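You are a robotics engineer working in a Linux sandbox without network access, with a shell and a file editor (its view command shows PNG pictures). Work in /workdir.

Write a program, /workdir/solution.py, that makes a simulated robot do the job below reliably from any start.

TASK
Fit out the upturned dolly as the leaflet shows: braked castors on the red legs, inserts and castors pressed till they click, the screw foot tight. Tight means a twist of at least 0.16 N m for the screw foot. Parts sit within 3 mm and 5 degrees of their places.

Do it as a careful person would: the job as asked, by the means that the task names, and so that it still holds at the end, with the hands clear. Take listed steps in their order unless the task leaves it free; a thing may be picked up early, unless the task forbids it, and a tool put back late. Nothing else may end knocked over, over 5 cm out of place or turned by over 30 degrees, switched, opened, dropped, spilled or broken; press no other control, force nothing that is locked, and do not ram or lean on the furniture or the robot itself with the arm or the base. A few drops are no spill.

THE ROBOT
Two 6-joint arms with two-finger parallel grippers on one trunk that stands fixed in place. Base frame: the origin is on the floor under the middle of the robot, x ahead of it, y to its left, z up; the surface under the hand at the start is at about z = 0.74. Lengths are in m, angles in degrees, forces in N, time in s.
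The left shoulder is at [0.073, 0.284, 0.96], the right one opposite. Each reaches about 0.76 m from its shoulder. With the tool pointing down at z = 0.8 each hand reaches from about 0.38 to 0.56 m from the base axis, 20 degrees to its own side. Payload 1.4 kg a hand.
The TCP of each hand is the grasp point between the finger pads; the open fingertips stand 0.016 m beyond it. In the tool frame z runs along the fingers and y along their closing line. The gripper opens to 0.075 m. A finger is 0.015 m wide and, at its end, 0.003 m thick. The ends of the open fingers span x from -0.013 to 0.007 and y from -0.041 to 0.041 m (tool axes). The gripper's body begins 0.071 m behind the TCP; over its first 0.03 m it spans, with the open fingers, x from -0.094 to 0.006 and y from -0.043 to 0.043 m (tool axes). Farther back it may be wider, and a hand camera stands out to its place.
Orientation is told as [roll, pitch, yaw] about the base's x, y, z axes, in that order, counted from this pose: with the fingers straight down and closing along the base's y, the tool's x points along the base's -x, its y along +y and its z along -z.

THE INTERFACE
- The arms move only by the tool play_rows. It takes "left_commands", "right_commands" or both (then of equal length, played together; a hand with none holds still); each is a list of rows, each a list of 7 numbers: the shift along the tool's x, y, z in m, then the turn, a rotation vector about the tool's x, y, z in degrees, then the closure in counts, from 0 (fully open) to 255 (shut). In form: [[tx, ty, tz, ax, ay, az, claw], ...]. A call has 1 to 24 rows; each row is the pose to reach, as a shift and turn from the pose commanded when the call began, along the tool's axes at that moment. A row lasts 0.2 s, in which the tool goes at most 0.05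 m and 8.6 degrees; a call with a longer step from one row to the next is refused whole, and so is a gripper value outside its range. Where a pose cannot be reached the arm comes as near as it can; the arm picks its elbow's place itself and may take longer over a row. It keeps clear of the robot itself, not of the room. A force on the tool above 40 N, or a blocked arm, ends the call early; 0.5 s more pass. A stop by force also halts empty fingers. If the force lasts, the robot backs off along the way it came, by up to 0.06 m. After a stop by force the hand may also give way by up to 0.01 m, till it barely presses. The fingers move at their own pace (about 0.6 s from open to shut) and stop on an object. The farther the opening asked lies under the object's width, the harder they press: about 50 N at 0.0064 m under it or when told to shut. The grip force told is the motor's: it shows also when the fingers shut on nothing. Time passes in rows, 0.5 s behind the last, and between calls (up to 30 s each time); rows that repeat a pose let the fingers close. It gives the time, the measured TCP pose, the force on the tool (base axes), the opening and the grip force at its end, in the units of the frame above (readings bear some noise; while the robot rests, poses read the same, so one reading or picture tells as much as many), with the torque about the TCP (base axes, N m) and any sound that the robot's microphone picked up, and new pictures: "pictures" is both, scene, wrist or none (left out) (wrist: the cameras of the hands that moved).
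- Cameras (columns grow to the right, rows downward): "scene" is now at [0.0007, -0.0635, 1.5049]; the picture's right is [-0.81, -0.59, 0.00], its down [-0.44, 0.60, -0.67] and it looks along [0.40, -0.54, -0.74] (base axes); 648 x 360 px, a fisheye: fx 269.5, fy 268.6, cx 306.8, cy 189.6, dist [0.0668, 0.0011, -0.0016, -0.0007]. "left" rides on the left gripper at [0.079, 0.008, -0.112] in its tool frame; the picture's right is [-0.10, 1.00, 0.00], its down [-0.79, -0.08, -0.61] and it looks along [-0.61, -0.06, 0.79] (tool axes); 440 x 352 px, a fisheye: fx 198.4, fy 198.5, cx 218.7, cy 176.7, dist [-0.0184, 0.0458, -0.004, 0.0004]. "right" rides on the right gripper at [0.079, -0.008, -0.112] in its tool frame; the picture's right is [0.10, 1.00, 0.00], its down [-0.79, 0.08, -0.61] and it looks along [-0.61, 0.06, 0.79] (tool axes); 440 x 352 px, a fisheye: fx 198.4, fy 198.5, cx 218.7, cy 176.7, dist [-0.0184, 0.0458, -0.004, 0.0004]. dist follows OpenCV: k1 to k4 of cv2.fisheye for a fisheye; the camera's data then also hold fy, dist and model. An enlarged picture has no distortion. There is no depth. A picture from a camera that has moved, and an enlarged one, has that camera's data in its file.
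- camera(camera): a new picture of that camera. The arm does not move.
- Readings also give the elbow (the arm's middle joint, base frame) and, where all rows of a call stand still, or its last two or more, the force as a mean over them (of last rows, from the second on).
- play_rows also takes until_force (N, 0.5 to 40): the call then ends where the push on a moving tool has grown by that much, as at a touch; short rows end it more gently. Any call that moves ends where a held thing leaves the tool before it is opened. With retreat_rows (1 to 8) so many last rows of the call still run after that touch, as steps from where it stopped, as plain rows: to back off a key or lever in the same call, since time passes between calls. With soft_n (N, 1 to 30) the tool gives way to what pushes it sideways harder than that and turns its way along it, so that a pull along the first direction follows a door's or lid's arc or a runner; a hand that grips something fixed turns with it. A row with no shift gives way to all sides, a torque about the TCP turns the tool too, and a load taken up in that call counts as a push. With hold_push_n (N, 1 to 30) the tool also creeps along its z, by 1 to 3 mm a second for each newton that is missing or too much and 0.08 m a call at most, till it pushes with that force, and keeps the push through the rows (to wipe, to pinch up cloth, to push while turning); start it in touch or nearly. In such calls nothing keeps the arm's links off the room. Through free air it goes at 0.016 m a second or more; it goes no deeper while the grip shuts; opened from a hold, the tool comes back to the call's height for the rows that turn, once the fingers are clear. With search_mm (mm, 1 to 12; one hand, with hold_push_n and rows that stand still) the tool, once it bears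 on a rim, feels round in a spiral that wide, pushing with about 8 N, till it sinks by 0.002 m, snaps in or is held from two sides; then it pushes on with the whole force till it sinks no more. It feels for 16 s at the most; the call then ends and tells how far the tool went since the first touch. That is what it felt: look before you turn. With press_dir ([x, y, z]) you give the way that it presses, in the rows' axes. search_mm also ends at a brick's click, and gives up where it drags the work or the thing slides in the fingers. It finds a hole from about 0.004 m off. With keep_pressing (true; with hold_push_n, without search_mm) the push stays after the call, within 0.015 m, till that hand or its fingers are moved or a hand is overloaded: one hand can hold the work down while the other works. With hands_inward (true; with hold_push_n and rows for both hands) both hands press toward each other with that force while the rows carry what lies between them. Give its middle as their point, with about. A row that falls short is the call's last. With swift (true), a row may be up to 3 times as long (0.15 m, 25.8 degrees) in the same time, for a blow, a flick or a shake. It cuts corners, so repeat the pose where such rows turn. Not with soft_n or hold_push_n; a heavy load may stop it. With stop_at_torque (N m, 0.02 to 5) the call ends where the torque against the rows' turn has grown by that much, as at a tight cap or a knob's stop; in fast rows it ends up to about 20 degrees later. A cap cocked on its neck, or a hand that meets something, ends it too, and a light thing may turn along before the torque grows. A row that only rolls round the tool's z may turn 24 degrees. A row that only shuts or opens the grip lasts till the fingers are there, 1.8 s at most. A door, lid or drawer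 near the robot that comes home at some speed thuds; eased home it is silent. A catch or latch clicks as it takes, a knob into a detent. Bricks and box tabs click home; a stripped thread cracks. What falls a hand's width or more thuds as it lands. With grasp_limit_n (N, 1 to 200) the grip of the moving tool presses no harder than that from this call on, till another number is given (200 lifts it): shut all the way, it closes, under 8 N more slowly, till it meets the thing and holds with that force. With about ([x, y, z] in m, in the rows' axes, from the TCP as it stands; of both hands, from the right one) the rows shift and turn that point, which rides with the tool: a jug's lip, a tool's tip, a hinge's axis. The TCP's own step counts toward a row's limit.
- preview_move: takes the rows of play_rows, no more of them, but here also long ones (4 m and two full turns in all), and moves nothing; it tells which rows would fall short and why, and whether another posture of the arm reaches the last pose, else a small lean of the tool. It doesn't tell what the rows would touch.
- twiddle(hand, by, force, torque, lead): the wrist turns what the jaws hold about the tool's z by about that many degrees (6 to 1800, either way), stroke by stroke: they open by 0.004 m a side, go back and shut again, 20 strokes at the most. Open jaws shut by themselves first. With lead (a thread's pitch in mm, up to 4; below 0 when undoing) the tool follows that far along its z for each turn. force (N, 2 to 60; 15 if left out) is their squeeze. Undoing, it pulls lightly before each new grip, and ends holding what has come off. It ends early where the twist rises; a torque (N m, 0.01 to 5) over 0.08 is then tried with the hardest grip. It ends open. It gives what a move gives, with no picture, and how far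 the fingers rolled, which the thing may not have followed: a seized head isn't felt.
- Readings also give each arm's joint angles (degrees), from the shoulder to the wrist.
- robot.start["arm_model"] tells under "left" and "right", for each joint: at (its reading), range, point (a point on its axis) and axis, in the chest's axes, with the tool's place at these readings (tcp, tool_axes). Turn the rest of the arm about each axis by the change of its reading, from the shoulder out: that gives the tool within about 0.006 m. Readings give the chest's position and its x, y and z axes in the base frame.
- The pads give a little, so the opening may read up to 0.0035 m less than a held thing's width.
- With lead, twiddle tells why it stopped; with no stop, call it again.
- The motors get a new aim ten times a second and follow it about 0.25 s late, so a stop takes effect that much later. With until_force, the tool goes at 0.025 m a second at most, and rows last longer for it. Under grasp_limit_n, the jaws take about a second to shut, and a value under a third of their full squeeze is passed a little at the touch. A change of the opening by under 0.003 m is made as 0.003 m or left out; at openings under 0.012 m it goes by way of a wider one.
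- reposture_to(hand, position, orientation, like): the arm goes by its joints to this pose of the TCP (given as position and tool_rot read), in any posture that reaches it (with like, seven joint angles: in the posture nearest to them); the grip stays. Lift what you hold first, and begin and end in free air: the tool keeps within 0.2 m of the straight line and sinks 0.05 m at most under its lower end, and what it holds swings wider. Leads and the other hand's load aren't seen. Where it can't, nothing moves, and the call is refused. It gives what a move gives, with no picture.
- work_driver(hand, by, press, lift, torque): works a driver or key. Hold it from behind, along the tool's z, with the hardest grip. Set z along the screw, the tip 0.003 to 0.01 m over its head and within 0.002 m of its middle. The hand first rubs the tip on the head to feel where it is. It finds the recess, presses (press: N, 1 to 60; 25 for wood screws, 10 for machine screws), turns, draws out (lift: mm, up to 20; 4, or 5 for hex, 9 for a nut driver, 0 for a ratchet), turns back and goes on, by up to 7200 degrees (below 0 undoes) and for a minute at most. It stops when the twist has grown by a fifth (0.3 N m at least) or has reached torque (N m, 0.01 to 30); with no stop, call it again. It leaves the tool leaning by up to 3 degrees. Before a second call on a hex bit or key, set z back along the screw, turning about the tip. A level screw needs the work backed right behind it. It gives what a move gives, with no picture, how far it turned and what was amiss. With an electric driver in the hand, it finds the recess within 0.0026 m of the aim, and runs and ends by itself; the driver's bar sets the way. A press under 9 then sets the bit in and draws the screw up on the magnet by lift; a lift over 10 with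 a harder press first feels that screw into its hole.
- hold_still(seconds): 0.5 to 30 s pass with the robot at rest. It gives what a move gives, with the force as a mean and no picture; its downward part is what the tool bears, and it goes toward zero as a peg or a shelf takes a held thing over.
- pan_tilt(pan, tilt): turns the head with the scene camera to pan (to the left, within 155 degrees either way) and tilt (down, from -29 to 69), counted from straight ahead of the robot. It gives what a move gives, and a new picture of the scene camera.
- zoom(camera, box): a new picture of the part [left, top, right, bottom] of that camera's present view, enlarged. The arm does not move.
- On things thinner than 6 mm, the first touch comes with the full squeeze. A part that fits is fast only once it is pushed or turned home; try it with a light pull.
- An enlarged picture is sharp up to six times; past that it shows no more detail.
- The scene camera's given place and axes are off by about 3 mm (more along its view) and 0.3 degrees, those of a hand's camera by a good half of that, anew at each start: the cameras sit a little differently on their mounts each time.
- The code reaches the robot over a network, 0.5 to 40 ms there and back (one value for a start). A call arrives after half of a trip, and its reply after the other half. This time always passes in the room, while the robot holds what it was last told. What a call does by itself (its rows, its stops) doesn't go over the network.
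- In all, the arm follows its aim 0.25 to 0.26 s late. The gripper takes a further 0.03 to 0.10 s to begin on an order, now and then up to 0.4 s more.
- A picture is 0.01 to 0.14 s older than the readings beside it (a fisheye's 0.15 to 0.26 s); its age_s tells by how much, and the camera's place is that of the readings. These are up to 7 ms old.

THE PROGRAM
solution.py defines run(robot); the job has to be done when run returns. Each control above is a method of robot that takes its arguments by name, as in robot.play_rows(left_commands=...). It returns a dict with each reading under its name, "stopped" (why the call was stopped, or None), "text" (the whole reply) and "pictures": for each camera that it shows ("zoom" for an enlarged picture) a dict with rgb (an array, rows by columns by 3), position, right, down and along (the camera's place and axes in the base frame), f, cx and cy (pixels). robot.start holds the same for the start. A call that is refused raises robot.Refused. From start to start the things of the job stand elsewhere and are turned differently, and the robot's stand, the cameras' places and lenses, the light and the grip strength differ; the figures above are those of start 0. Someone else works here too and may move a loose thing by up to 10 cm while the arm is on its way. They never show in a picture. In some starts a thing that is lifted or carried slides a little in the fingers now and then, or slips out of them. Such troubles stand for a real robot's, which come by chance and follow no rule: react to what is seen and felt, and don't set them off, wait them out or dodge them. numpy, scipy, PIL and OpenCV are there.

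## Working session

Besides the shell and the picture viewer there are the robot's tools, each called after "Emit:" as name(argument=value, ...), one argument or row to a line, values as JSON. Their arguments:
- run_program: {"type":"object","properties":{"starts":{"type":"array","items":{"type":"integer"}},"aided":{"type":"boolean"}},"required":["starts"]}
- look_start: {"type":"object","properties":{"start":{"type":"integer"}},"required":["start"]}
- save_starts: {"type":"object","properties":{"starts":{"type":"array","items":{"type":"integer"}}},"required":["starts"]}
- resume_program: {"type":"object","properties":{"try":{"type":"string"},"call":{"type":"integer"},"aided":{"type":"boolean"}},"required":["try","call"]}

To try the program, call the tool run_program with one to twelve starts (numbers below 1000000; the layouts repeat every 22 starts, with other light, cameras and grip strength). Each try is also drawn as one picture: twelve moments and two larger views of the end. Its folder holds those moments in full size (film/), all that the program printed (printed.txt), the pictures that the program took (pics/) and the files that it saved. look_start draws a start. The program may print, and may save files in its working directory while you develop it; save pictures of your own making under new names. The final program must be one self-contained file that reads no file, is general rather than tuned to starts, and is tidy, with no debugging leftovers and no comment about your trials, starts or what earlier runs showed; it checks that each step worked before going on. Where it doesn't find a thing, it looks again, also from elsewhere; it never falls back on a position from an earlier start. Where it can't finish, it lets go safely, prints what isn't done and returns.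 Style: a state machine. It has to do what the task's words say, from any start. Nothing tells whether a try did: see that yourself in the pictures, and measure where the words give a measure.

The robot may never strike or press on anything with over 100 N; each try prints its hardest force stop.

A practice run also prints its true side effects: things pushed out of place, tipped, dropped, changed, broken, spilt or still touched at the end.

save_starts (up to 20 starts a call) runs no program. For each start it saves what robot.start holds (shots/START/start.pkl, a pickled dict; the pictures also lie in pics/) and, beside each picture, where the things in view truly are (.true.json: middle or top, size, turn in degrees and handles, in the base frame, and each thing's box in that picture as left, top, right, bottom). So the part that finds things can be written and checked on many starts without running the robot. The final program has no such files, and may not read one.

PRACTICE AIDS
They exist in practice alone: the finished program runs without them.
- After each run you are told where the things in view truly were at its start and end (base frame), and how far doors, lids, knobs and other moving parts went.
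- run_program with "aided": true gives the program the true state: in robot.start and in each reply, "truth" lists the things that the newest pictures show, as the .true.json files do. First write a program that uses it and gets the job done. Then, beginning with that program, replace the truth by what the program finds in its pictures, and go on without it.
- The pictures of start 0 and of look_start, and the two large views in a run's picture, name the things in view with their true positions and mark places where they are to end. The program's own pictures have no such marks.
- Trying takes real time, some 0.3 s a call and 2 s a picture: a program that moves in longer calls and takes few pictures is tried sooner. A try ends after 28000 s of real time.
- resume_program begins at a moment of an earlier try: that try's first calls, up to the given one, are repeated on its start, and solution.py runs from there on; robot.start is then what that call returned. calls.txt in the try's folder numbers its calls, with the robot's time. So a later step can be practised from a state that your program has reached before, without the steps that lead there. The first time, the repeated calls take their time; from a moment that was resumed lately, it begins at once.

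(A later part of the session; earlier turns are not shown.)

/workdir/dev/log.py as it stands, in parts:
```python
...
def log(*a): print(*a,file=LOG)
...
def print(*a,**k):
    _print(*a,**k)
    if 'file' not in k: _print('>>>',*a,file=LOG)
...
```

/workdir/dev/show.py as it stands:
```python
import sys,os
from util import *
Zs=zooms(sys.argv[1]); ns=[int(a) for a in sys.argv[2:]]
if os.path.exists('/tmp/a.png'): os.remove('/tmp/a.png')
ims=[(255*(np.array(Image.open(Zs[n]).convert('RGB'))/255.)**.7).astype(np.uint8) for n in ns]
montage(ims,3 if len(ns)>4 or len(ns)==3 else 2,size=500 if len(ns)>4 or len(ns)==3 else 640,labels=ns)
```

Emit:
run_program(
  starts=[5,6,7,8,9,10,11,12,13,14,15,16],
)

```text
start 5: the program ran to its end; ended at 1574 s after 785 calls; force stops 0; side effects: none; picture: runs/034_start5/film.png
truly, at the start (base frame, m): end buffer middle [0.256, -0.72, 0.752], turned -103.0 degrees; bumper ring middle [0.24, -0.007, 0.748], turned -119.0 degrees; end buffer middle [0.314, -0.75, 0.752], turned 94.0 degrees; bumper ring middle [0.343, -0.022, 0.748], turned -95.0 degrees; end buffer middle [0.361, -0.702, 0.752], turned -104.0 degrees; bumper ring middle [0.428, -0.052, 0.748], turned -88.0 degrees; end buffer middle [0.423, -0.715, 0.752], turned 70.0 degrees; bumper ring middle [0.581, -0.067, 0.748], turned -73.0 degrees; leg insert middle [0.246, -0.63, 0.756], turned -71.0 degrees; plain castor middle [0.241, -0.152, 0.792], turned -93.0 degrees; leg insert middle [0.334, -0.608, 0.756], turned -79.0 degrees; plain castor middle [0.427, -0.161, 0.792], turned -93.0 degrees; leg insert middle [0.436, -0.604, 0.756], turned -107.0 degrees; braked castor middle [0.303, -0.158, 0.792], turned -93.0 degrees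; leg insert middle [0.54, -0.569, 0.756], turned -54.0 degrees; braked castor middle [0.488, -0.167, 0.792], turned -93.0 degrees
truly, at the end (base frame, m): end buffer middle [0.46, -0.583, 0.752], turned 90.0 degrees; bumper ring middle [0.279, -0.544, 0.773], turned 90.0 degrees; end buffer middle [0.279, -0.583, 0.752], turned 90.0 degrees; bumper ring middle [0.458, -0.3, 0.773], turned -180.0 degrees; end buffer middle [0.279, -0.259, 0.752], turned -90.0 degrees; bumper ring middle [0.279, -0.3, 0.773], turned -89.0 degrees; end buffer middle [0.459, -0.26, 0.752], turned -89.0 degrees; bumper ring middle [0.459, -0.543, 0.773], turned -180.0 degrees; leg insert middle [0.459, -0.299, 0.799], turned -180.0 degrees; plain castor middle [0.459, -0.31, 0.838], turned -90.0 degrees; leg insert middle [0.279, -0.544, 0.799], turned 180.0 degrees; plain castor middle [0.279, -0.31, 0.838], turned -90.0 degrees; leg insert middle [0.279, -0.3, 0.799], turned -180.0 degrees; braked castor middle [0.28, -0.558, 0.838], turned -89.0 degrees; leg insert middle [0.459, -0.543, 0.799], turned -90.0 degrees; braked castor middle [0.46, -0.557, 0.838], turned -89.0 degrees
poke: no room to push the end buffer home
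poke: no room to push the end buffer home
poke: no room to push the end buffer home
Not done: end buffer at the blue corner 1

start 6: the program ran to its end; ended at 1286 s after 639 calls; force stops 0; side effects: none; picture: runs/034_start6/film.png
truly, at the start (base frame, m): end buffer middle [0.256, -0.77, 0.752], turned -109.0 degrees; bumper ring middle [0.226, 0.01, 0.748], turned -99.0 degrees; end buffer middle [0.308, -0.774, 0.752], turned 74.0 degrees; bumper ring middle [0.323, 0.032, 0.748], turned -65.0 degrees; end buffer middle [0.369, -0.721, 0.752], turned -105.0 degrees; bumper ring middle [0.418, 0.027, 0.748], turned -63.0 degrees; end buffer middle [0.423, -0.727, 0.752], turned 50.0 degrees; bumper ring middle [0.61, -0.057, 0.748], turned -107.0 degrees; leg insert middle [0.221, -0.522, 0.756], turned -125.0 degrees; plain castor middle [0.23, -0.168, 0.792], turned -80.0 degrees; leg insert middle [0.324, -0.583, 0.756], turned -99.0 degrees; plain castor middle [0.413, -0.136, 0.792], turned -80.0 degrees; leg insert middle [0.441, -0.607, 0.756], turned -115.0 degrees; braked castor middle [0.292, -0.16, 0.792], turned -80.0 degrees; leg insert middle [0.499, -0.616, 0.756], turned -81.0 degrees; braked castor middle [0.475, -0.129, 0.792], turned -80.0 degrees
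truly, at the end (base frame, m): end buffer middle [0.458, -0.589, 0.752], turned 90.0 degrees; bumper ring middle [0.462, -0.551, 0.807], turned 90.0 degrees; end buffer middle [0.278, -0.588, 0.752], turned 90.0 degrees; bumper ring middle [0.459, -0.306, 0.773], turned -179.0 degrees; end buffer middle [0.28, -0.266, 0.752], turned -90.0 degrees; bumper ring middle [0.28, -0.305, 0.773], turned 179.0 degrees; end buffer middle [0.46, -0.266, 0.752], turned -91.0 degrees; bumper ring middle [0.279, -0.549, 0.773], turned 89.0 degrees; leg insert middle [0.221, -0.522, 0.756], turned -125.0 degrees; plain castor middle [0.23, -0.168, 0.792], turned -80.0 degrees; leg insert middle [0.324, -0.583, 0.756], turned -99.0 degrees; plain castor middle [0.413, -0.136, 0.792], turned -80.0 degrees; leg insert middle [0.398, -0.564, 0.756], turned 90.0 degrees; braked castor middle [0.292, -0.16, 0.792], turned -80.0 degrees; leg insert middle [0.499, -0.616, 0.756], turned -81.0 degrees; braked castor middle [0.475, -0.129, 0.792], turned -80.0 degrees
Not done: bumper ring at the red corner 2, leg insert at the blue corner 1, leg insert at the blue corner 2, leg insert at the red corner 1, leg insert at the red corner 2, plain castor at the blue corner 1, plain castor at the blue corner 2, braked castor at the red corner 1, braked castor at the red corner 2

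start 7: the program ran to its end; ended at 1134 s after 556 calls; force stops 0; side effects: leg insert is still touched; picture: runs/034_start7/film.png
truly, at the start (base frame, m): end buffer middle [0.218, -0.724, 0.752], turned -90.0 degrees; bumper ring middle [0.233, -0.031, 0.748], turned -104.0 degrees; end buffer middle [0.301, -0.732, 0.752], turned 82.0 degrees; bumper ring middle [0.314, 0.003, 0.748], turned -99.0 degrees; end buffer middle [0.48, -0.686, 0.752], turned -124.0 degrees; bumper ring middle [0.402, 0.018, 0.748], turned -85.0 degrees; end buffer middle [0.419, -0.704, 0.752], turned 51.0 degrees; bumper ring middle [0.531, 0.026, 0.748], turned -63.0 degrees; leg insert middle [0.368, -0.597, 0.756], turned -103.0 degrees; plain castor middle [0.34, -0.125, 0.792], turned -88.0 degrees; leg insert middle [0.266, -0.683, 0.756], turned -86.0 degrees; plain castor middle [0.526, -0.118, 0.792], turned -88.0 degrees; leg insert middle [0.274, -0.602, 0.756], turned -72.0 degrees; braked castor middle [0.402, -0.125, 0.792], turned -88.0 degrees; leg insert middle [0.531, -0.667, 0.756], turned -80.0 degrees; braked castor middle [0.588, -0.119, 0.792], turned -88.0 degrees
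truly, at the end (base frame, m): end buffer middle [0.28, -0.551, 0.752], turned 90.0 degrees; bumper ring middle [0.279, -0.512, 0.773], turned 180.0 degrees; end buffer middle [0.46, -0.552, 0.752], turned 90.0 degrees; bumper ring middle [0.46, -0.269, 0.773], turned 90.0 degrees; end buffer middle [0.46, -0.229, 0.752], turned -90.0 degrees; bumper ring middle [0.28, -0.268, 0.773], turned 180.0 degrees; end buffer middle [0.28, -0.229, 0.752], turned -90.0 degrees; bumper ring middle [0.459, -0.512, 0.773], turned 180.0 degrees; leg insert middle [0.279, -0.512, 0.799], turned -180.0 degrees; plain castor middle [0.34, -0.125, 0.792], turned -88.0 degrees; leg insert middle [0.46, -0.268, 0.799], turned 180.0 degrees; plain castor middle [0.526, -0.118, 0.792], turned -88.0 degrees; leg insert middle [0.28, -0.268, 0.799], turned 180.0 degrees; braked castor middle [0.402, -0.125, 0.792], turned -88.0 degrees; leg insert middle [0.195, -0.639, 0.974], turned -155.0 degrees; braked castor middle [0.588, -0.119, 0.792], turned -88.0 degrees
carry: no way to put the leg insert anywhere
carry: no way to put the leg insert anywhere
carry: no way to put the leg insert anywhere
carry: no way to put the leg insert anywhere
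carry: no way to put the leg insert anywhere
carry: no way to put the leg insert anywhere
carry: no way to put the leg insert anywhere
carry: no way to put the leg insert anywhere
carry: no way to put the leg insert anywhere
carry: no way to put the leg insert anywhere
carry: no way to put the leg insert anywhere
carry: no way to put the leg insert anywhere
carry: no way to put the leg insert anywhere
carry: no way to put the leg insert anywhere
Not done: leg insert at the red corner 2, plain castor at the blue corner 1, plain castor at the blue corner 2, braked castor at the red corner 1, braked castor at the red corner 2

start 8: the program ran to its end; ended at 1372 s after 695 calls; force stops 0; side effects: none; picture: runs/034_start8/film.png
truly, at the start (base frame, m): end buffer middle [0.241, -0.734, 0.752], turned -64.0 degrees; bumper ring middle [0.243, -0.022, 0.748], turned -100.0 degrees; end buffer middle [0.304, -0.719, 0.752], turned 110.0 degrees; bumper ring middle [0.332, 0.013, 0.748], turned -90.0 degrees; end buffer middle [0.319, -0.774, 0.752], turned -79.0 degrees; bumper ring middle [0.405, 0.027, 0.748], turned -92.0 degrees; end buffer middle [0.41, -0.718, 0.752], turned 90.0 degrees; bumper ring middle [0.513, -0.029, 0.748], turned -100.0 degrees; leg insert middle [0.272, -0.579, 0.756], turned -92.0 degrees; plain castor middle [0.251, -0.13, 0.792], turned -90.0 degrees; leg insert middle [0.313, -0.638, 0.756], turned -84.0 degrees; plain castor middle [0.437, -0.13, 0.792], turned -90.0 degrees; leg insert middle [0.407, -0.611, 0.756], turned -74.0 degrees; braked castor middle [0.313, -0.133, 0.792], turned -90.0 degrees; leg insert middle [0.408, -0.656, 0.756], turned -90.0 degrees; braked castor middle [0.499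, -0.134, 0.792], turned -90.0 degrees
truly, at the end (base frame, m): end buffer middle [0.279, -0.572, 0.752], turned 90.0 degrees; bumper ring middle [0.28, -0.29, 0.773], turned 180.0 degrees; end buffer middle [0.459, -0.573, 0.752], turned 90.0 degrees; bumper ring middle [0.279, -0.533, 0.773], turned 90.0 degrees; end buffer middle [0.28, -0.25, 0.752], turned -90.0 degrees; bumper ring middle [0.46, -0.291, 0.773], turned -90.0 degrees; end buffer middle [0.461, -0.249, 0.752], turned -89.0 degrees; bumper ring middle [0.459, -0.534, 0.773], turned -180.0 degrees; leg insert middle [0.281, -0.289, 0.799], turned 180.0 degrees; plain castor middle [0.28, -0.3, 0.838], turned -90.0 degrees; leg insert middle [0.46, -0.29, 0.799], turned 180.0 degrees; plain castor middle [0.46, -0.301, 0.838], turned -90.0 degrees; leg insert middle [0.279, -0.533, 0.799], turned 179.0 degrees; braked castor middle [0.279, -0.547, 0.838], turned -89.0 degrees; leg insert middle [0.459, -0.534, 0.799], turned -90.0 degrees; braked castor middle [0.459, -0.548, 0.838], turned -90.0 degrees
The dolly is fitted out.

start 9: the program ran to its end; ended at 412 s after 194 calls; force stops 0; side effects: buffer is still touched; picture: runs/034_start9/film.png
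truly, at the start (base frame, m): end buffer middle [0.228, -0.737, 0.752], turned -95.0 degrees; bumper ring middle [0.223, 0.016, 0.748], turned -100.0 degrees; end buffer middle [0.395, -0.79, 0.752], turned 63.0 degrees; bumper ring middle [0.343, -0.003, 0.748], turned -83.0 degrees; end buffer middle [0.269, -0.607, 0.752], turned -93.0 degrees; bumper ring middle [0.42, -0.021, 0.748], turned -88.0 degrees; end buffer middle [0.307, -0.748, 0.752], turned 71.0 degrees; bumper ring middle [0.629, -0.051, 0.748], turned -72.0 degrees; leg insert middle [0.202, -0.632, 0.756], turned -103.0 degrees; plain castor middle [0.224, -0.16, 0.792], turned -86.0 degrees; leg insert middle [0.251, -0.67, 0.756], turned -93.0 degrees; plain castor middle [0.41, -0.146, 0.792], turned -86.0 degrees; leg insert middle [0.454, -0.602, 0.756], turned -73.0 degrees; braked castor middle [0.287, -0.159, 0.792], turned -86.0 degrees; leg insert middle [0.376, -0.685, 0.756], turned -60.0 degrees; braked castor middle [0.472, -0.144, 0.792], turned -86.0 degrees
truly, at the end (base frame, m): end buffer middle [0.228, -0.737, 0.752], turned -95.0 degrees; bumper ring middle [0.223, 0.016, 0.748], turned -100.0 degrees; end buffer middle [0.395, -0.79, 0.752], turned 63.0 degrees; bumper ring middle [0.343, -0.003, 0.748], turned -83.0 degrees; end buffer middle [0.273, -0.552, 0.752], turned 87.0 degrees; bumper ring middle [0.42, -0.021, 0.748], turned -88.0 degrees; end buffer middle [0.191, -0.627, 0.988], turned 115.0 degrees; bumper ring middle [0.629, -0.051, 0.748], turned -72.0 degrees; leg insert middle [0.202, -0.632, 0.756], turned -103.0 degrees; plain castor middle [0.224, -0.16, 0.792], turned -86.0 degrees; leg insert middle [0.251, -0.67, 0.756], turned -93.0 degrees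; plain castor middle [0.41, -0.146, 0.792], turned -86.0 degrees; leg insert middle [0.399, -0.584, 0.756], turned -73.0 degrees; braked castor middle [0.287, -0.159, 0.792], turned -86.0 degrees; leg insert middle [0.376, -0.685, 0.756], turned -60.0 degrees; braked castor middle [0.472, -0.144, 0.792], turned -86.0 degrees
grasp: the leg insert is no longer before the fingers
carry: no way to put the end buffer anywhere
carry: no way to put the end buffer anywhere
carry: no way to put the end buffer anywhere
carry: no way to put the end buffer anywhere
carry: no way to put the end buffer anywhere
carry: no way to put the end buffer anywhere
carry: no way to put the end buffer anywhere
carry: no way to put the end buffer anywhere
carry: no way to put the end buffer anywhere
carry: no way to put the end buffer anywhere
Not done: end buffer at the red corner 2, end buffer at the blue corner 1, end buffer at the blue corner 2, screw foot at the middle boss, bumper ring at the blue corner 1, bumper ring at the blue corner 2, bumper ring at the red corner 1, bumper ring at the red corner 2, leg insert at the blue corner 1, leg insert at the blue corner 2, leg insert at the red corner 1, leg insert at the red corner 2, plain castor at the blue corner 1, plain castor at the blue corner 2, braked castor at the red corner 1, braked castor at the red corner 2

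start 10: the program ran to its end; ended at 1321 s after 660 calls; force stops 0; side effects: none; picture: runs/034_start10/film.png
truly, at the start (base frame, m): end buffer middle [0.215, -0.722, 0.752], turned -72.0 degrees; bumper ring middle [0.228, -0.022, 0.748], turned -108.0 degrees; end buffer middle [0.258, -0.773, 0.752], turned 101.0 degrees; bumper ring middle [0.315, -0.008, 0.748], turned -86.0 degrees; end buffer middle [0.317, -0.724, 0.752], turned -77.0 degrees; bumper ring middle [0.423, 0.005, 0.748], turned -84.0 degrees; end buffer middle [0.527, -0.724, 0.752], turned 59.0 degrees; bumper ring middle [0.608, -0.077, 0.748], turned -120.0 degrees; leg insert middle [0.354, -0.578, 0.756], turned -90.0 degrees; plain castor middle [0.237, -0.13, 0.792], turned -97.0 degrees; leg insert middle [0.216, -0.67, 0.756], turned -128.0 degrees; plain castor middle [0.421, -0.153, 0.792], turned -97.0 degrees; leg insert middle [0.301, -0.655, 0.756], turned -96.0 degrees; braked castor middle [0.298, -0.141, 0.792], turned -97.0 degrees; leg insert middle [0.378, -0.67, 0.756], turned -55.0 degrees; braked castor middle [0.482, -0.164, 0.792], turned -97.0 degrees
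truly, at the end (base frame, m): end buffer middle [0.459, -0.583, 0.752], turned 90.0 degrees; bumper ring middle [0.459, -0.543, 0.773], turned 0.0 degrees; end buffer middle [0.28, -0.583, 0.752], turned 90.0 degrees; bumper ring middle [0.459, -0.3, 0.773], turned -180.0 degrees; end buffer middle [0.279, -0.261, 0.752], turned -89.0 degrees; bumper ring middle [0.279, -0.3, 0.773], turned 180.0 degrees; end buffer middle [0.459, -0.26, 0.752], turned -88.0 degrees; bumper ring middle [0.279, -0.544, 0.773], turned -90.0 degrees; leg insert middle [0.279, -0.3, 0.799], turned -180.0 degrees; plain castor middle [0.279, -0.31, 0.838], turned -90.0 degrees; leg insert middle [0.459, -0.3, 0.799], turned -180.0 degrees; plain castor middle [0.459, -0.31, 0.838], turned -90.0 degrees; leg insert middle [0.279, -0.544, 0.799], turned -180.0 degrees; braked castor middle [0.28, -0.558, 0.838], turned -89.0 degrees; leg insert middle [0.459, -0.544, 0.799], turned 0.0 degrees; braked castor middle [0.459, -0.558, 0.838], turned -90.0 degrees
The dolly is fitted out.

start 11: the program ran to its end; ended at 1356 s after 691 calls; force stops 0; side effects: none; picture: runs/034_start11/film.png
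truly, at the start (base frame, m): end buffer middle [0.215, -0.707, 0.752], turned -77.0 degrees; bumper ring middle [0.24, -0.07, 0.748], turned -87.0 degrees; end buffer middle [0.27, -0.757, 0.752], turned 115.0 degrees; bumper ring middle [0.321, -0.027, 0.748], turned -113.0 degrees; end buffer middle [0.368, -0.707, 0.752], turned -72.0 degrees; bumper ring middle [0.413, 0.013, 0.748], turned -94.0 degrees; end buffer middle [0.494, -0.719, 0.752], turned 55.0 degrees; bumper ring middle [0.554, -0.03, 0.748], turned -49.0 degrees; leg insert middle [0.217, -0.639, 0.756], turned -100.0 degrees; plain castor middle [0.253, -0.18, 0.792], turned -90.0 degrees; leg insert middle [0.345, -0.611, 0.756], turned -87.0 degrees; plain castor middle [0.439, -0.179, 0.792], turned -90.0 degrees; leg insert middle [0.414, -0.605, 0.756], turned -103.0 degrees; braked castor middle [0.315, -0.183, 0.792], turned -90.0 degrees; leg insert middle [0.499, -0.617, 0.756], turned -57.0 degrees; braked castor middle [0.501, -0.182, 0.792], turned -90.0 degrees
truly, at the end (base frame, m): end buffer middle [0.459, -0.267, 0.752], turned -92.0 degrees; bumper ring middle [0.279, -0.552, 0.773], turned -180.0 degrees; end buffer middle [0.28, -0.591, 0.752], turned 90.0 degrees; bumper ring middle [0.458, -0.307, 0.773], turned 90.0 degrees; end buffer middle [0.46, -0.59, 0.752], turned 89.0 degrees; bumper ring middle [0.278, -0.308, 0.773], turned 90.0 degrees; end buffer middle [0.279, -0.267, 0.752], turned -91.0 degrees; bumper ring middle [0.459, -0.551, 0.773], turned 0.0 degrees; leg insert middle [0.279, -0.307, 0.799], turned -180.0 degrees; plain castor middle [0.279, -0.318, 0.838], turned -90.0 degrees; leg insert middle [0.279, -0.551, 0.799], turned -180.0 degrees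; plain castor middle [0.459, -0.317, 0.838], turned -90.0 degrees; leg insert middle [0.458, -0.307, 0.799], turned 90.0 degrees; braked castor middle [0.28, -0.565, 0.838], turned -89.0 degrees; leg insert middle [0.459, -0.551, 0.799], turned -90.0 degrees; braked castor middle [0.46, -0.565, 0.838], turned -89.0 degrees
check: no free way for the hand
The dolly is fitted out.

start 12: the program ran to its end; ended at 1297 s after 646 calls; force stops 0; side effects: none; picture: runs/034_start12/film.png
truly, at the start (base frame, m): end buffer middle [0.237, -0.715, 0.752], turned -97.0 degrees; bumper ring middle [0.23, 0.02, 0.748], turned -85.0 degrees; end buffer middle [0.369, -0.791, 0.752], turned 72.0 degrees; bumper ring middle [0.308, -0.033, 0.748], turned -88.0 degrees; end buffer middle [0.321, -0.769, 0.752], turned -102.0 degrees; bumper ring middle [0.398, 0.005, 0.748], turned -114.0 degrees; end buffer middle [0.312, -0.718, 0.752], turned 79.0 degrees; bumper ring middle [0.541, -0.021, 0.748], turned -56.0 degrees; leg insert middle [0.272, -0.594, 0.756], turned -121.0 degrees; plain castor middle [0.226, -0.15, 0.792], turned -86.0 degrees; leg insert middle [0.387, -0.706, 0.756], turned -68.0 degrees; plain castor middle [0.412, -0.136, 0.792], turned -86.0 degrees; leg insert middle [0.266, -0.652, 0.756], turned -56.0 degrees; braked castor middle [0.288, -0.149, 0.792], turned -86.0 degrees; leg insert middle [0.429, -0.638, 0.756], turned -59.0 degrees; braked castor middle [0.474, -0.134, 0.792], turned -86.0 degrees
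truly, at the end (base frame, m): end buffer middle [0.279, -0.581, 0.752], turned 90.0 degrees; bumper ring middle [0.459, -0.542, 0.773], turned 90.0 degrees; end buffer middle [0.281, -0.257, 0.752], turned -89.0 degrees; bumper ring middle [0.461, -0.298, 0.773], turned -90.0 degrees; end buffer middle [0.461, -0.258, 0.752], turned -89.0 degrees; bumper ring middle [0.281, -0.298, 0.773], turned 90.0 degrees; end buffer middle [0.459, -0.582, 0.752], turned 90.0 degrees; bumper ring middle [0.28, -0.541, 0.773], turned 180.0 degrees; leg insert middle [0.281, -0.297, 0.799], turned 90.0 degrees; plain castor middle [0.281, -0.308, 0.838], turned -91.0 degrees; leg insert middle [0.46, -0.542, 0.799], turned 180.0 degrees; plain castor middle [0.461, -0.309, 0.838], turned -90.0 degrees; leg insert middle [0.461, -0.298, 0.799], turned 180.0 degrees; braked castor middle [0.28, -0.555, 0.838], turned -89.0 degrees; leg insert middle [0.28, -0.541, 0.799], turned 0.0 degrees; braked castor middle [0.46, -0.556, 0.838], turned -90.0 degrees
The dolly is fitted out.

start 13: the program ran to its end; ended at 1312 s after 645 calls; force stops 0; side effects: none; picture: runs/034_start13/film.png
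truly, at the start (base frame, m): end buffer middle [0.326, -0.6, 0.752], turned -109.0 degrees; bumper ring middle [0.244, -0.003, 0.748], turned -107.0 degrees; end buffer middle [0.25, -0.711, 0.752], turned 104.0 degrees; bumper ring middle [0.342, 0.006, 0.748], turned -89.0 degrees; end buffer middle [0.383, -0.758, 0.752], turned -96.0 degrees; bumper ring middle [0.425, -0.02, 0.748], turned -75.0 degrees; end buffer middle [0.457, -0.747, 0.752], turned 92.0 degrees; bumper ring middle [0.615, -0.1, 0.748], turned -100.0 degrees; leg insert middle [0.334, -0.732, 0.756], turned -70.0 degrees; plain castor middle [0.258, -0.144, 0.792], turned -87.0 degrees; leg insert middle [0.277, -0.603, 0.756], turned -87.0 degrees; plain castor middle [0.444, -0.133, 0.792], turned -87.0 degrees; leg insert middle [0.465, -0.609, 0.756], turned -78.0 degrees; braked castor middle [0.321, -0.144, 0.792], turned -87.0 degrees; leg insert middle [0.417, -0.696, 0.756], turned -65.0 degrees; braked castor middle [0.506, -0.133, 0.792], turned -87.0 degrees
truly, at the end (base frame, m): end buffer middle [0.279, -0.583, 0.752], turned 90.0 degrees; bumper ring middle [0.46, -0.301, 0.773], turned 90.0 degrees; end buffer middle [0.459, -0.584, 0.752], turned 90.0 degrees; bumper ring middle [0.279, -0.544, 0.773], turned -180.0 degrees; end buffer middle [0.28, -0.26, 0.752], turned -90.0 degrees; bumper ring middle [0.28, -0.3, 0.773], turned 179.0 degrees; end buffer middle [0.46, -0.261, 0.752], turned -89.0 degrees; bumper ring middle [0.459, -0.544, 0.773], turned -179.0 degrees; leg insert middle [0.279, -0.544, 0.799], turned 0.0 degrees; plain castor middle [0.28, -0.31, 0.838], turned -90.0 degrees; leg insert middle [0.28, -0.3, 0.799], turned 180.0 degrees; plain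 castor middle [0.46, -0.311, 0.838], turned -90.0 degrees; leg insert middle [0.46, -0.301, 0.799], turned 180.0 degrees; braked castor middle [0.28, -0.558, 0.838], turned -89.0 degrees; leg insert middle [0.459, -0.545, 0.799], turned -90.0 degrees; braked castor middle [0.459, -0.558, 0.838], turned -90.0 degrees
The dolly is fitted out.

start 14: the program ran to its end; ended at 1608 s after 794 calls; force stops 0; side effects: none; picture: runs/034_start14/film.png
truly, at the start (base frame, m): end buffer middle [0.255, -0.714, 0.752], turned -77.0 degrees; bumper ring middle [0.242, -0.034, 0.748], turned -110.0 degrees; end buffer middle [0.347, -0.608, 0.752], turned 67.0 degrees; bumper ring middle [0.336, -0.007, 0.748], turned -83.0 degrees; end buffer middle [0.343, -0.768, 0.752], turned -111.0 degrees; bumper ring middle [0.422, 0.002, 0.748], turned -106.0 degrees; end buffer middle [0.35, -0.704, 0.752], turned 68.0 degrees; bumper ring middle [0.567, -0.012, 0.748], turned -52.0 degrees; leg insert middle [0.233, -0.583, 0.756], turned -93.0 degrees; plain castor middle [0.248, -0.152, 0.792], turned -88.0 degrees; leg insert middle [0.295, -0.585, 0.756], turned -76.0 degrees; plain castor middle [0.434, -0.146, 0.792], turned -88.0 degrees; leg insert middle [0.364, -0.655, 0.756], turned -87.0 degrees; braked castor middle [0.311, -0.153, 0.792], turned -88.0 degrees; leg insert middle [0.554, -0.584, 0.756], turned -80.0 degrees; braked castor middle [0.496, -0.147, 0.792], turned -88.0 degrees
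truly, at the end (base frame, m): end buffer middle [0.279, -0.59, 0.752], turned 90.0 degrees; bumper ring middle [0.278, -0.551, 0.773], turned 89.0 degrees; end buffer middle [0.461, -0.266, 0.752], turned -90.0 degrees; bumper ring middle [0.46, -0.308, 0.773], turned 179.0 degrees; end buffer middle [0.281, -0.267, 0.752], turned -89.0 degrees; bumper ring middle [0.28, -0.307, 0.773], turned 89.0 degrees; end buffer middle [0.458, -0.591, 0.752], turned 90.0 degrees; bumper ring middle [0.459, -0.551, 0.773], turned -180.0 degrees; leg insert middle [0.279, -0.55, 0.799], turned -91.0 degrees; plain castor middle [0.28, -0.317, 0.838], turned -90.0 degrees; leg insert middle [0.281, -0.306, 0.799], turned 180.0 degrees; plain castor middle [0.461, -0.318, 0.838], turned -90.0 degrees; leg insert middle [0.461, -0.308, 0.799], turned 180.0 degrees; braked castor middle [0.279, -0.564, 0.838], turned -89.0 degrees; leg insert middle [0.459, -0.552, 0.799], turned 179.0 degrees; braked castor middle [0.459, -0.566, 0.838], turned -90.0 degrees
Not done: end buffer at the blue corner 2

start 15: the program ran to its end; ended at 1367 s after 692 calls; force stops 0; side effects: none; picture: runs/034_start15/film.png
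truly, at the start (base frame, m): end buffer middle [0.238, -0.719, 0.752], turned -120.0 degrees; bumper ring middle [0.248, -0.009, 0.748], turned -83.0 degrees; end buffer middle [0.299, -0.737, 0.752], turned 127.0 degrees; bumper ring middle [0.34, 0.026, 0.748], turned -84.0 degrees; end buffer middle [0.488, -0.681, 0.752], turned -90.0 degrees; bumper ring middle [0.42, 0.031, 0.748], turned -89.0 degrees; end buffer middle [0.412, -0.776, 0.752], turned 55.0 degrees; bumper ring middle [0.58, -0.024, 0.748], turned -58.0 degrees; leg insert middle [0.236, -0.671, 0.756], turned -94.0 degrees; plain castor middle [0.232, -0.17, 0.792], turned -77.0 degrees; leg insert middle [0.296, -0.635, 0.756], turned -97.0 degrees; plain castor middle [0.413, -0.13, 0.792], turned -77.0 degrees; leg insert middle [0.433, -0.602, 0.756], turned -81.0 degrees; braked castor middle [0.293, -0.16, 0.792], turned -77.0 degrees; leg insert middle [0.442, -0.669, 0.756], turned -121.0 degrees; braked castor middle [0.474, -0.119, 0.792], turned -77.0 degrees
truly, at the end (base frame, m): end buffer middle [0.459, -0.582, 0.752], turned 90.0 degrees; bumper ring middle [0.279, -0.299, 0.773], turned -179.0 degrees; end buffer middle [0.279, -0.582, 0.752], turned 90.0 degrees; bumper ring middle [0.278, -0.543, 0.773], turned 180.0 degrees; end buffer middle [0.279, -0.259, 0.752], turned -89.0 degrees; bumper ring middle [0.459, -0.299, 0.773], turned 180.0 degrees; end buffer middle [0.459, -0.259, 0.752], turned -89.0 degrees; bumper ring middle [0.459, -0.543, 0.773], turned -180.0 degrees; leg insert middle [0.279, -0.543, 0.799], turned -90.0 degrees; plain castor middle [0.279, -0.309, 0.838], turned -90.0 degrees; leg insert middle [0.459, -0.543, 0.799], turned 180.0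 degrees; plain castor middle [0.459, -0.31, 0.838], turned -90.0 degrees; leg insert middle [0.279, -0.299, 0.799], turned -180.0 degrees; braked castor middle [0.279, -0.557, 0.838], turned -88.0 degrees; leg insert middle [0.459, -0.299, 0.799], turned 90.0 degrees; braked castor middle [0.458, -0.557, 0.838], turned -90.0 degrees
grasp: the fingers do not get round the leg insert
The dolly is fitted out.

start 16: the program ran to its end; ended at 1580 s after 783 calls; force stops 0; side effects: none; picture: runs/034_start16/film.png
truly, at the start (base frame, m): end buffer middle [0.247, -0.707, 0.752], turned -101.0 degrees; bumper ring middle [0.231, 0.028, 0.748], turned -116.0 degrees; end buffer middle [0.298, -0.781, 0.752], turned 81.0 degrees; bumper ring middle [0.337, 0.032, 0.748], turned -85.0 degrees; end buffer middle [0.333, -0.731, 0.752], turned -75.0 degrees; bumper ring middle [0.419, 0.015, 0.748], turned -87.0 degrees; end buffer middle [0.384, -0.77, 0.752], turned 83.0 degrees; bumper ring middle [0.517, 0.029, 0.748], turned -100.0 degrees; leg insert middle [0.257, -0.595, 0.756], turned -79.0 degrees; plain castor middle [0.276, -0.122, 0.792], turned -90.0 degrees; leg insert middle [0.366, -0.609, 0.756], turned -104.0 degrees; plain castor middle [0.462, -0.123, 0.792], turned -90.0 degrees; leg insert middle [0.483, -0.632, 0.756], turned -110.0 degrees; braked castor middle [0.338, -0.126, 0.792], turned -90.0 degrees; leg insert middle [0.427, -0.654, 0.756], turned -57.0 degrees; braked castor middle [0.524, -0.127, 0.792], turned -90.0 degrees
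truly, at the end (base frame, m): end buffer middle [0.278, -0.587, 0.752], turned 89.0 degrees; bumper ring middle [0.277, -0.548, 0.773], turned 89.0 degrees; end buffer middle [0.458, -0.59, 0.752], turned 89.0 degrees; bumper ring middle [0.281, -0.305, 0.773], turned 179.0 degrees; end buffer middle [0.282, -0.265, 0.752], turned -91.0 degrees; bumper ring middle [0.461, -0.307, 0.773], turned 178.0 degrees; end buffer middle [0.462, -0.266, 0.752], turned -90.0 degrees; bumper ring middle [0.458, -0.55, 0.773], turned 178.0 degrees; leg insert middle [0.281, -0.304, 0.799], turned 179.0 degrees; plain castor middle [0.461, -0.317, 0.838], turned -91.0 degrees; leg insert middle [0.461, -0.307, 0.799], turned 89.0 degrees; plain castor middle [0.281, -0.315, 0.838], turned -91.0 degrees; leg insert middle [0.458, -0.551, 0.799], turned 179.0 degrees; braked castor middle [0.278, -0.562, 0.838], turned -90.0 degrees; leg insert middle [0.278, -0.548, 0.799], turned -1.0 degrees; braked castor middle [0.458, -0.564, 0.838], turned -90.0 degrees
Not done: end buffer at the blue corner 2
```

```bash
cd /workdir; f() { grep -v -e '^CHOOSE' -e '^GRASP' -e '^RELEASE' -e '^   dolly' $1 | cut -c1-140; }; f runs/034_start6/log.txt | awk '/^LOOK.*ring.*red corner 2/{f=1} f' | head -120
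```

```text
LOOK t=994 call=471 bumper ring[0.22 0.01] -> red corner 2 cost 131 lean 40
   reloc #88 bumper ring [0.22 0.01] 199/0.91 x4 [ 1.8 -2.  -0.9  0.7]
   trim #89 187/0.90 x1 True [-0.26 -0.5   0.14]
   settle [-0.54  0.18  0.01]
CARRY t=1027 call=484 
   load #90 146/0.79 x10  [2.62 0.36 5.48] [-0.51  0.96 -0.64] w 52.6
   load #91 149/0.81 x1  [-0.02 -0.05  0.01] [ 0.03 -0.09  0.18] w 52.6
INSERT t=1042 call=490 
   settle [-0.38  0.37 -0.6 ]
   feed to 31 gap 36.9 [-2.9  1.1  2.3]
   feed to 0 gap 28.2 [-4.5  3.6  7.8]
PRESS t=1057 call=496 
      F 4.5 gap 18.7 side 10.3 up -7.5 [-1.   0.8  8.1]
CHECK t=1062 call=500 
   seated #92 bumper ring 56/0.27 x12 None 
   seated #93 bumper ring 75/0.34 x12 None 
SEARCH t=1067 call=503 
   parts #94 missing [0, 0, 0, 1, 0, 0]
SEARCH t=1069 call=505 
   parts #95 missing [0, 0, 0, 1, 0, 0]
SEARCH t=1073 call=507 
   parts #96 missing [0, 0, 0, 1, 0, 0]
SEARCH t=1076 call=509 
   parts #97 missing [0, 0, 0, 1, 0, 0]
SEARCH t=1080 call=511 
   reloc #98 leg insert [ 0.5  -0.61] 81/0.55 x4 [-1.1 -1.3 -0.5  0.1]
   parts #98 missing [0, 0, 0, 1, 0, 0]
SEARCH t=1082 call=513 
   parts #99 missing [0, 0, 0, 1, 0, 0]
SEARCH t=1087 call=515 
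   parts #100 missing [0, 0, 0, 1, 0, 0]
SEARCH t=1091 call=517 
   reloc #101 braked castor [ 0.29 -0.16] 184/0.53 x4 [ 1.7 -0.9  1.1  1. ]
   parts #101 missing [0, 0, 0, 1, 0, 0]
SEARCH t=1096 call=519 
   parts #102 missing [0, 0, 0, 1, 0, 0]
SEARCH t=1100 call=521 
   parts #103 missing [0, 0, 0, 1, 0, 0]
SEARCH t=1104 call=523 
SURVEY t=1104 call=523 
   parts #106 missing [0, 0, 0, 1, 0, 0]
   parts #106 missing [0, 0, 0, 1, 0, 0]
SEARCH t=1107 call=528 
   parts #107 missing [0, 0, 0, 1, 0, 0]
SEARCH t=1110 call=530 
   reloc #108 braked castor [ 0.29 -0.16] 197/0.52 x4 [ 2.1 -1.9  0.5  0.9]
   parts #108 missing [0, 0, 0, 1, 0, 0]
SEARCH t=1112 call=532 
   parts #109 missing [0, 0, 0, 1, 0, 0]
SEARCH t=1117 call=534 
   parts #110 missing [0, 0, 0, 1, 0, 0]
SEARCH t=1124 call=536 
   reloc #111 leg insert [ 0.5  -0.61] 71/0.53 x4 [ 0.4 -0.1  0.   1. ]
   reloc #111 leg insert [ 0.39 -0.56] 121/0.68 x4 [ 2.1 -0.6 -2.1  1.1]
   parts #111 missing [0, 0, 0, 1, 0, 0]
SEARCH t=1126 call=538 
   parts #112 missing [0, 0, 0, 1, 0, 0]
SEARCH t=1129 call=540 
   parts #113 missing [0, 0, 0, 1, 0, 0]
SEARCH t=1133 call=542 
   parts #114 missing [0, 0, 0, 1, 0, 0]
SEARCH t=1136 call=544 
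   parts #115 missing [0, 0, 0, 1, 0, 0]
SEARCH t=1139 call=546 
SURVEY t=1139 call=546 
   parts #118 missing [0, 0, 0, 1, 0, 0]
   parts #118 missing [0, 0, 0, 1, 0, 0]
SEARCH t=1144 call=551 
   parts #119 missing [0, 0, 0, 1, 0, 0]
SEARCH t=1148 call=553 
   parts #120 missing [0, 0, 0, 1, 0, 0]
SEARCH t=1151 call=555 
   parts #121 missing [0, 0, 0, 1, 0, 0]
SEARCH t=1154 call=557 
   parts #122 missing [0, 0, 0, 1, 0, 0]
SEARCH t=1159 call=559 
   reloc #123 leg insert [ 0.5  -0.61] 78/0.53 x4 [-0.6 -0.9 -0.5  0.1]
   parts #123 missing [0, 0, 0, 1, 0, 0]
SEARCH t=1161 call=561 
   parts #124 missing [0, 0, 0, 1, 0, 0]
SEARCH t=1165 call=563 
   reloc #125 braked castor [ 0.29 -0.16] 173/0.49 x4 [ 1.4 -0.6  1.5  0.9]
   parts #125 missing [0, 0, 0, 1, 0, 0]
SEARCH t=1170 call=565 
   parts #126 missing [0, 0, 0, 1, 0, 0]
SEARCH t=1175 call=567 
   parts #127 missing [0, 0, 0, 1, 0, 0]
SEARCH t=1178 call=569 
SURVEY t=1178 call=569 
   parts #130 missing [0, 0, 0, 1, 0, 0]
   parts #130 missing [0, 0, 0, 1, 0, 0]
SEARCH t=1182 call=574 
   parts #131 missing [0, 0, 0, 1, 0, 0]
SEARCH t=1184 call=576 
   reloc #132 braked castor [ 0.29 -0.16] 202/0.54 x4 [ 2.1 -2.1 -1.   1.2]
   parts #132 missing [0, 0, 0, 1, 0, 0]
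SEARCH t=1187 call=578 
   parts #133 missing [0, 0, 0, 1, 0, 0]
SEARCH t=1191 call=580 
   parts #134 missing [0, 0, 0, 1, 0, 0]
SEARCH t=1197 call=582 
   reloc #135 leg insert [ 0.5  -0.61] 84/0.57 x4 [ 0.9  1.1 -0.3  1.3]
   parts #135 missing [0, 0, 0, 1, 0, 0]
SEARCH t=1200 call=584 
   parts #136 missing [0, 0, 0, 1, 0, 0]
SEARCH t=1203 call=586 
   parts #137 missing [0, 0, 0, 1, 0, 0]
SEARCH t=1206 call=588 
   parts #138 missing [0, 0, 0, 1, 0, 0]
SEARCH t=1210 call=590 
   parts #139 missing [0, 0, 0, 1, 0, 0]
SEARCH t=1212 call=592 
SURVEY t=1212 call=592 
   parts #142 missing [0, 0, 0, 1, 0, 0]
   parts #142 missing [0, 0, 0, 1, 0, 0]
SEARCH t=1217 call=597 
   parts #143 missing [0, 0, 0, 1, 0, 0]
SEARCH t=1220 call=599 
   parts #144 missing [0, 0, 0, 1, 0, 0]
SEARCH t=1223 call=601 
```

```bash
cd /workdir/dev; python show.py 034_start6 91 92 93; cd ..; f() { grep -v -e '^CHOOSE' -e '^GRASP' -e '^RELEASE' -e '^   dolly' $1 | cut -c1-140; }; f runs/034_start6/log.txt | grep -A14 '^LOOK.*bumper ring' | grep -e LOOK -e load -e feed -e seated -e 'F ' | head -32; echo ====7;  f runs/034_start7/log.txt | grep -B22 -m1 '>>>'
```

```text
LOOK t=814 call=394 bumper ring[0.41 0.03] -> blue corner 1 cost 0 lean 0
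   load #76 190/0.83 x1  [-0.63  0.27 -0.97] [-0.49  0.07 -0.32] w 53.3
   feed to 31 gap 32.4 [0.6 0.5 0.7]
   feed to 0 gap 0.7 [ 1.7 -0.5 -0.4]
      F 4.5 gap -0.4 side 0.6 up 0.2 [3.5 1.  4.8]
   seated #77 bumper ring 143/0.97 x1 [ 0.03 -0.25  1.14 -0.08  0.59  0.05] 
LOOK t=869 call=417 bumper ring[0.32 0.04] -> blue corner 2 cost 0 lean 0
   load #80 194/0.75 x10  [0.57 0.36 2.75] [-0.08 -0.37  1.08] w 54.0
   load #81 201/0.77 x10  [-0.19  0.03  0.22] [ 0.06 -0.34  0.21] w 54.0
   feed to 31 gap 34.3 [-3.   0.4  1. ]
   feed to 0 gap 3.4 [2.2 0.  0.3]
      F 4.5 gap -4.4 side -0.0 up -2.2 [2.7 0.3 2.1]
   seated #82 bumper ring 145/0.97 x1 [ 0.27 -0.37  0.8  -0.3  -0.53 -0.  ] 
LOOK t=920 call=441 bumper ring[ 0.61 -0.05] -> red corner 1 cost 93 lean 40
   load #85 152/0.81 x10  [5.11 0.38 7.46] [ 1.73 -1.    3.03] w 52.6
   load #86 126/0.67 x10  [ 0.14 -0.07 -0.1 ] [ 0.42  0.21 -0.18] w 52.6
   feed to 31 gap 30.4 [-2.   1.   1.1]
   feed to 0 gap 1.9 [ 5.  -1.2 -1.4]
      F 4.5 gap -1.1 side -0.1 up -0.2 [ 2.3 -1.   2.9]
   seated #87 bumper ring 124/0.93 x1 [ 0.91  0.15 -0.59  0.04 -0.25 -0.  ] 
LOOK t=994 call=471 bumper ring[0.22 0.01] -> red corner 2 cost 131 lean 40
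   load #90 146/0.79 x10  [2.62 0.36 5.48] [-0.51  0.96 -0.64] w 52.6
   load #91 149/0.81 x1  [-0.02 -0.05  0.01] [ 0.03 -0.09  0.18] w 52.6
   feed to 31 gap 36.9 [-2.9  1.1  2.3]
   feed to 0 gap 28.2 [-4.5  3.6  7.8]
      F 4.5 gap 18.7 side 10.3 up -7.5 [-1.   0.8  8.1]
   seated #92 bumper ring 56/0.27 x12 None 
====7
   load #92 136/0.99 x1  [ 0.06 -0.12 -0.73] [0.18 0.63 0.06] w 23.7
INSERT t=1020 call=499 
   settle [-0.65 -0.23 -0.12]
   feed to 12 gap 17.0 [ 1.1 -1.3  3.8]
   feed to 0 gap 15.8 [-3.8  2.6  9. ]
PRESS t=1029 call=503 
   ! 504 play_rows ['heard: snap']
      F 17.0 gap -3.7 side -1.7 up -2.6 [ 2.6 -1.9 14. ]
CHECK t=1035 call=507 
   seated #93 leg insert 122/1.00 x1 [ 0.23 -0.13 -1.4  -0.38  1.46  0.47] fast
LOOK t=1035 call=508 leg insert[ 0.53 -0.66] -> red corner 2 cost 93 lean 45
   reloc #94 leg insert [ 0.53 -0.66] 168/0.99 x4 [ 4.1  1.4 -2.4  1. ]
   trim #95 128/0.77 x1 True [-0.61  0.45 -0.55]
   settle [0.84 0.04 0.19]
CARRY t=1053 call=518 
   load #96 90/0.74 x10  [-0.17  0.58 -1.27] [-0.81  1.02 -0.27] w 23.4
INSERT t=1061 call=521 
   settle [-0.05 -0.5   0.21]
   feed to 12 gap 20.6 [-1.6  1.1  4.2]
   feed to 30 gap 29.4 [ 4.9 -0.4 -1.2]
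CARRY t=1071 call=526 
   load #97 79/0.77 x10  [ 1.53 -0.55  0.22] [2.9  7.38 1.36] w 23.4
>>> carry: no way to put the leg insert anywhere
```

View /tmp/a.png

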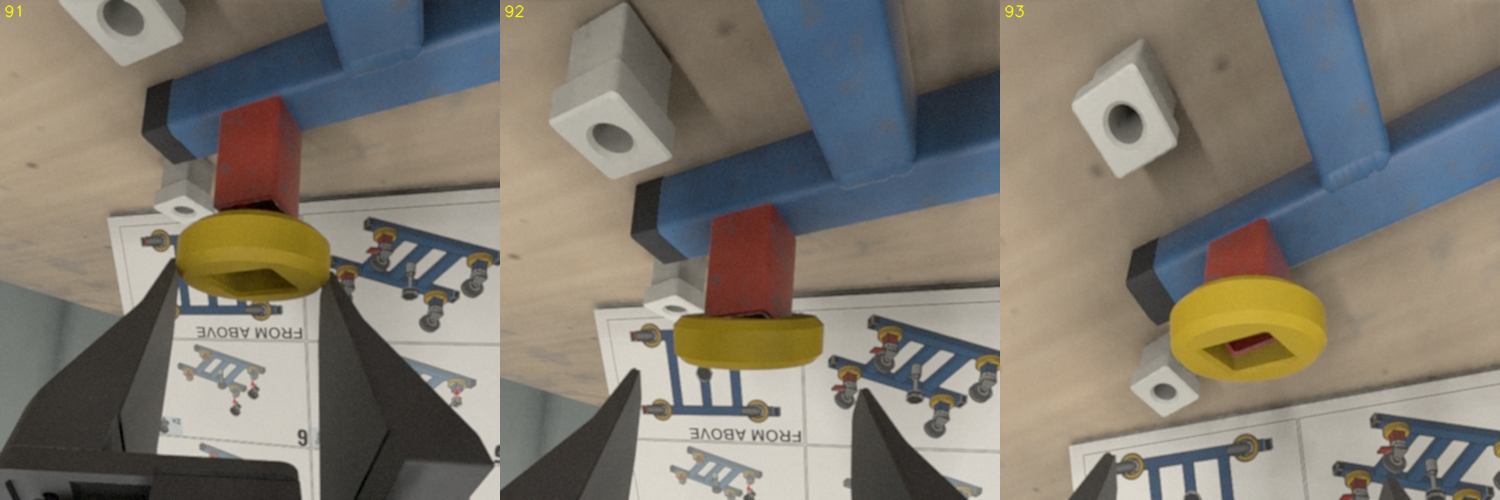

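```bash
cd /workdir/dev; cat > s1.py <<'E'
import re,glob,sys,numpy as np,collections
np.set_printoptions(precision=1,suppress=True,linewidth=170)
rows=[]
for f in sorted(sum((glob.glob(f'/workdir/runs/{p}*/log.txt') for p in sys.argv[1:]),[])):
    cur=None; run=f.split('/')[-2]
    for l in open(f):
        if l.startswith('LOOK'):
            m=re.match(r'LOOK t=(\d+) call=\d+ ([a-z ]+)\[.*-> (.*) cost (\d+) lean (\d+)',l)
            cur=dict(run=run,t=int(m[1]),kind=m[2],to=m[3],lean=int(m[5]),loads=[],tries=0,feeds=[],pics=[]); rows.append(cur)
        elif cur and l.startswith('   load'):
            v=re.findall(r'\[([^\]]*)\]',l); cur['loads'].append(np.array(' '.join(v).split(),float)); cur['pics'].append(l.split()[1])
        elif cur and l.startswith(('INSERT','PLUG')): cur['tries']+=1
        elif cur and l.startswith('   feed'): cur['feeds'].append(float(l.split()[4]))
G=collections.defaultdict(list)
for r in rows:
    if r['loads']: G[r['kind'].split()[-1],15*round(r['lean']/15)].append(r)
for k in sorted(G):
    L=np.array([r['loads'][0] for r in G[k]]); t=[r['tries'] for r in G[k] if r['tries']]
    print(k,len(L),'med',np.median(L,0),'mad',1.5*np.median(abs(L-np.median(L,0)),0),'seated',len(t),'missed',sum(x>1 for x in t))
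print()
for r in rows:
    for p,v in zip(r['pics'],r['loads']):
        if np.linalg.norm(v[:3])>3.5 or np.linalg.norm(v[3:])>4: print(r['run'],r['kind'],r['lean'],p,'first' if p==r['pics'][0] else 'later',v,r['tries'])
E
python s1.py 033 034
```

```text
('buffer', 0) 34 med [-0.4  0.2  0.7 -0.  -0.1 -0.2] mad [1.4 0.3 1.  0.5 0.3 0.4] seated 14 missed 0
('buffer', 15) 35 med [ 0.1  0.1  0.8 -0.3 -1.6 -0.2] mad [0.8 0.4 0.7 0.5 1.  0.5] seated 30 missed 1
('buffer', 30) 22 med [-0.   0.2  0.7  0.4 -0.9  0.2] mad [0.8 0.3 1.  0.6 1.6 0.5] seated 10 missed 0
('buffer', 45) 11 med [ 0.5  0.1  1.   1.2 -0.7  0.5] mad [2.7 0.1 1.3 0.5 1.3 0.9] seated 6 missed 0
('castor', 0) 33 med [-0.1  0.  -0.   0.1  0.1  0.1] mad [0.3 0.3 0.3 0.3 0.2 0.5] seated 33 missed 0
('castor', 15) 11 med [-0.6  0.2 -0.7 -0.3 -0.9  0.1] mad [0.7 0.6 0.5 0.8 0.4 0.2] seated 11 missed 0
('foot', 0) 14 med [-0.9  0.2  0.4  0.1 -0.2 -0.1] mad [0.8 0.9 0.4 0.7 0.3 0.3] seated 14 missed 1
('insert', 0) 53 med [ 0.4  0.2 -0.3  0.   0.4  0.2] mad [1.  0.2 0.5 0.5 0.2 0.2] seated 43 missed 2
('insert', 15) 9 med [ 0.1  0.2  0.1  0.1  0.5 -0. ] mad [0.7 0.1 0.7 0.2 0.6 0.3] seated 6 missed 0
('insert', 30) 3 med [ 0.7  0.3 -0.7 -0.1  0.9  0. ] mad [0.9 0.  0.  0.2 0.2 0.4] seated 2 missed 0
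('insert', 45) 1 med [-0.2  0.6 -1.3 -0.8  1.  -0.3] mad [0. 0. 0. 0. 0. 0.] seated 1 missed 0
('ring', 0) 42 med [-0.3  0.2  1.3  0.1 -0.4 -0. ] mad [0.9 0.2 0.9 0.3 0.3 0.3] seated 42 missed 2
('ring', 30) 12 med [ 0.2  0.2  1.2  0.1 -0.1  0.1] mad [1.4 0.2 1.9 0.3 0.4 0.2] seated 12 missed 4
('ring', 45) 3 med [ 2.6  0.4  5.5 -0.1 -0.  -0.1] mad [3.7 0.  3.  0.7 1.5 0.8] seated 3 missed 1

033_start1 end buffer 40 #33 first [ -3.9  -0.6   0.8  -5.4 -10.4  -4.6] 0
033_start1 end buffer 40 #34 later [-0.8  0.  -0.2 -1.4  5.2 -1.3] 0
033_start2 end buffer 40 #42 first [ 1.4  0.6  5.7 -0.6 -3.   0.3] 0
033_start3 leg insert 0 #30 first [ -9.9   0.4  -1.2  -1.6 -59.7   0.1] 0
034_start11 end buffer 0 #19 first [-2.   0.6  4.2 -0.6  6.5 -0.4] 0
034_start11 end buffer 30 #33 first [ -0.   -0.1   1.6  -0.2 -11.9   0.5] 0
034_start11 end buffer 30 #34 later [-1.2  0.1  0.8  0.1  4.6  0.7] 0
034_start12 end buffer 30 #33 first [ 1.5 -0.  -4.   0.4  9.   0.5] 0
034_start12 bumper ring 30 #74 first [2.  0.2 4.1 1.3 3.  2.6] 1
034_start14 end buffer 30 #40 first [ 2.   0.7 -3.3  0.6  8.4 -0.3] 0
034_start15 end buffer 10 #16 first [-2.7  0.1 -2.5 -0.6 -1.6 -0.8] 1
034_start16 bumper ring 30 #77 first [ 1.8  0.3  3.5  0.1 -0.2 -0.1] 2
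034_start6 end buffer 30 #44 first [ 1.8 -0.9 -2.7  0.5  8.6  0.2] 0
034_start6 end buffer 30 #45 later [ -2.9   0.8   2.8   2.9 -13.2   1.4] 0
034_start6 end buffer 0 #49 first [-1.1  0.5  2.   3.8  6.   4.4] 0
034_start6 end buffer 30 #53 first [ 1.5  0.3  3.8  0.1 -7.9  1. ] 1
034_start6 bumper ring 40 #85 first [ 5.1  0.4  7.5  1.7 -1.   3. ] 1
034_start6 bumper ring 40 #90 first [ 2.6  0.4  5.5 -0.5  1.  -0.6] 1
034_start7 leg insert 45 #97 later [ 1.5 -0.6  0.2  2.9  7.4  1.4] 1
034_start9 end buffer 0 #15 first [-2.   0.2  1.8  3.4  6.8  2.9] 0
034_start9 end buffer 2 #37 first [-7.6  0.2  2.5  0.2 51.4  5.4] 0
```

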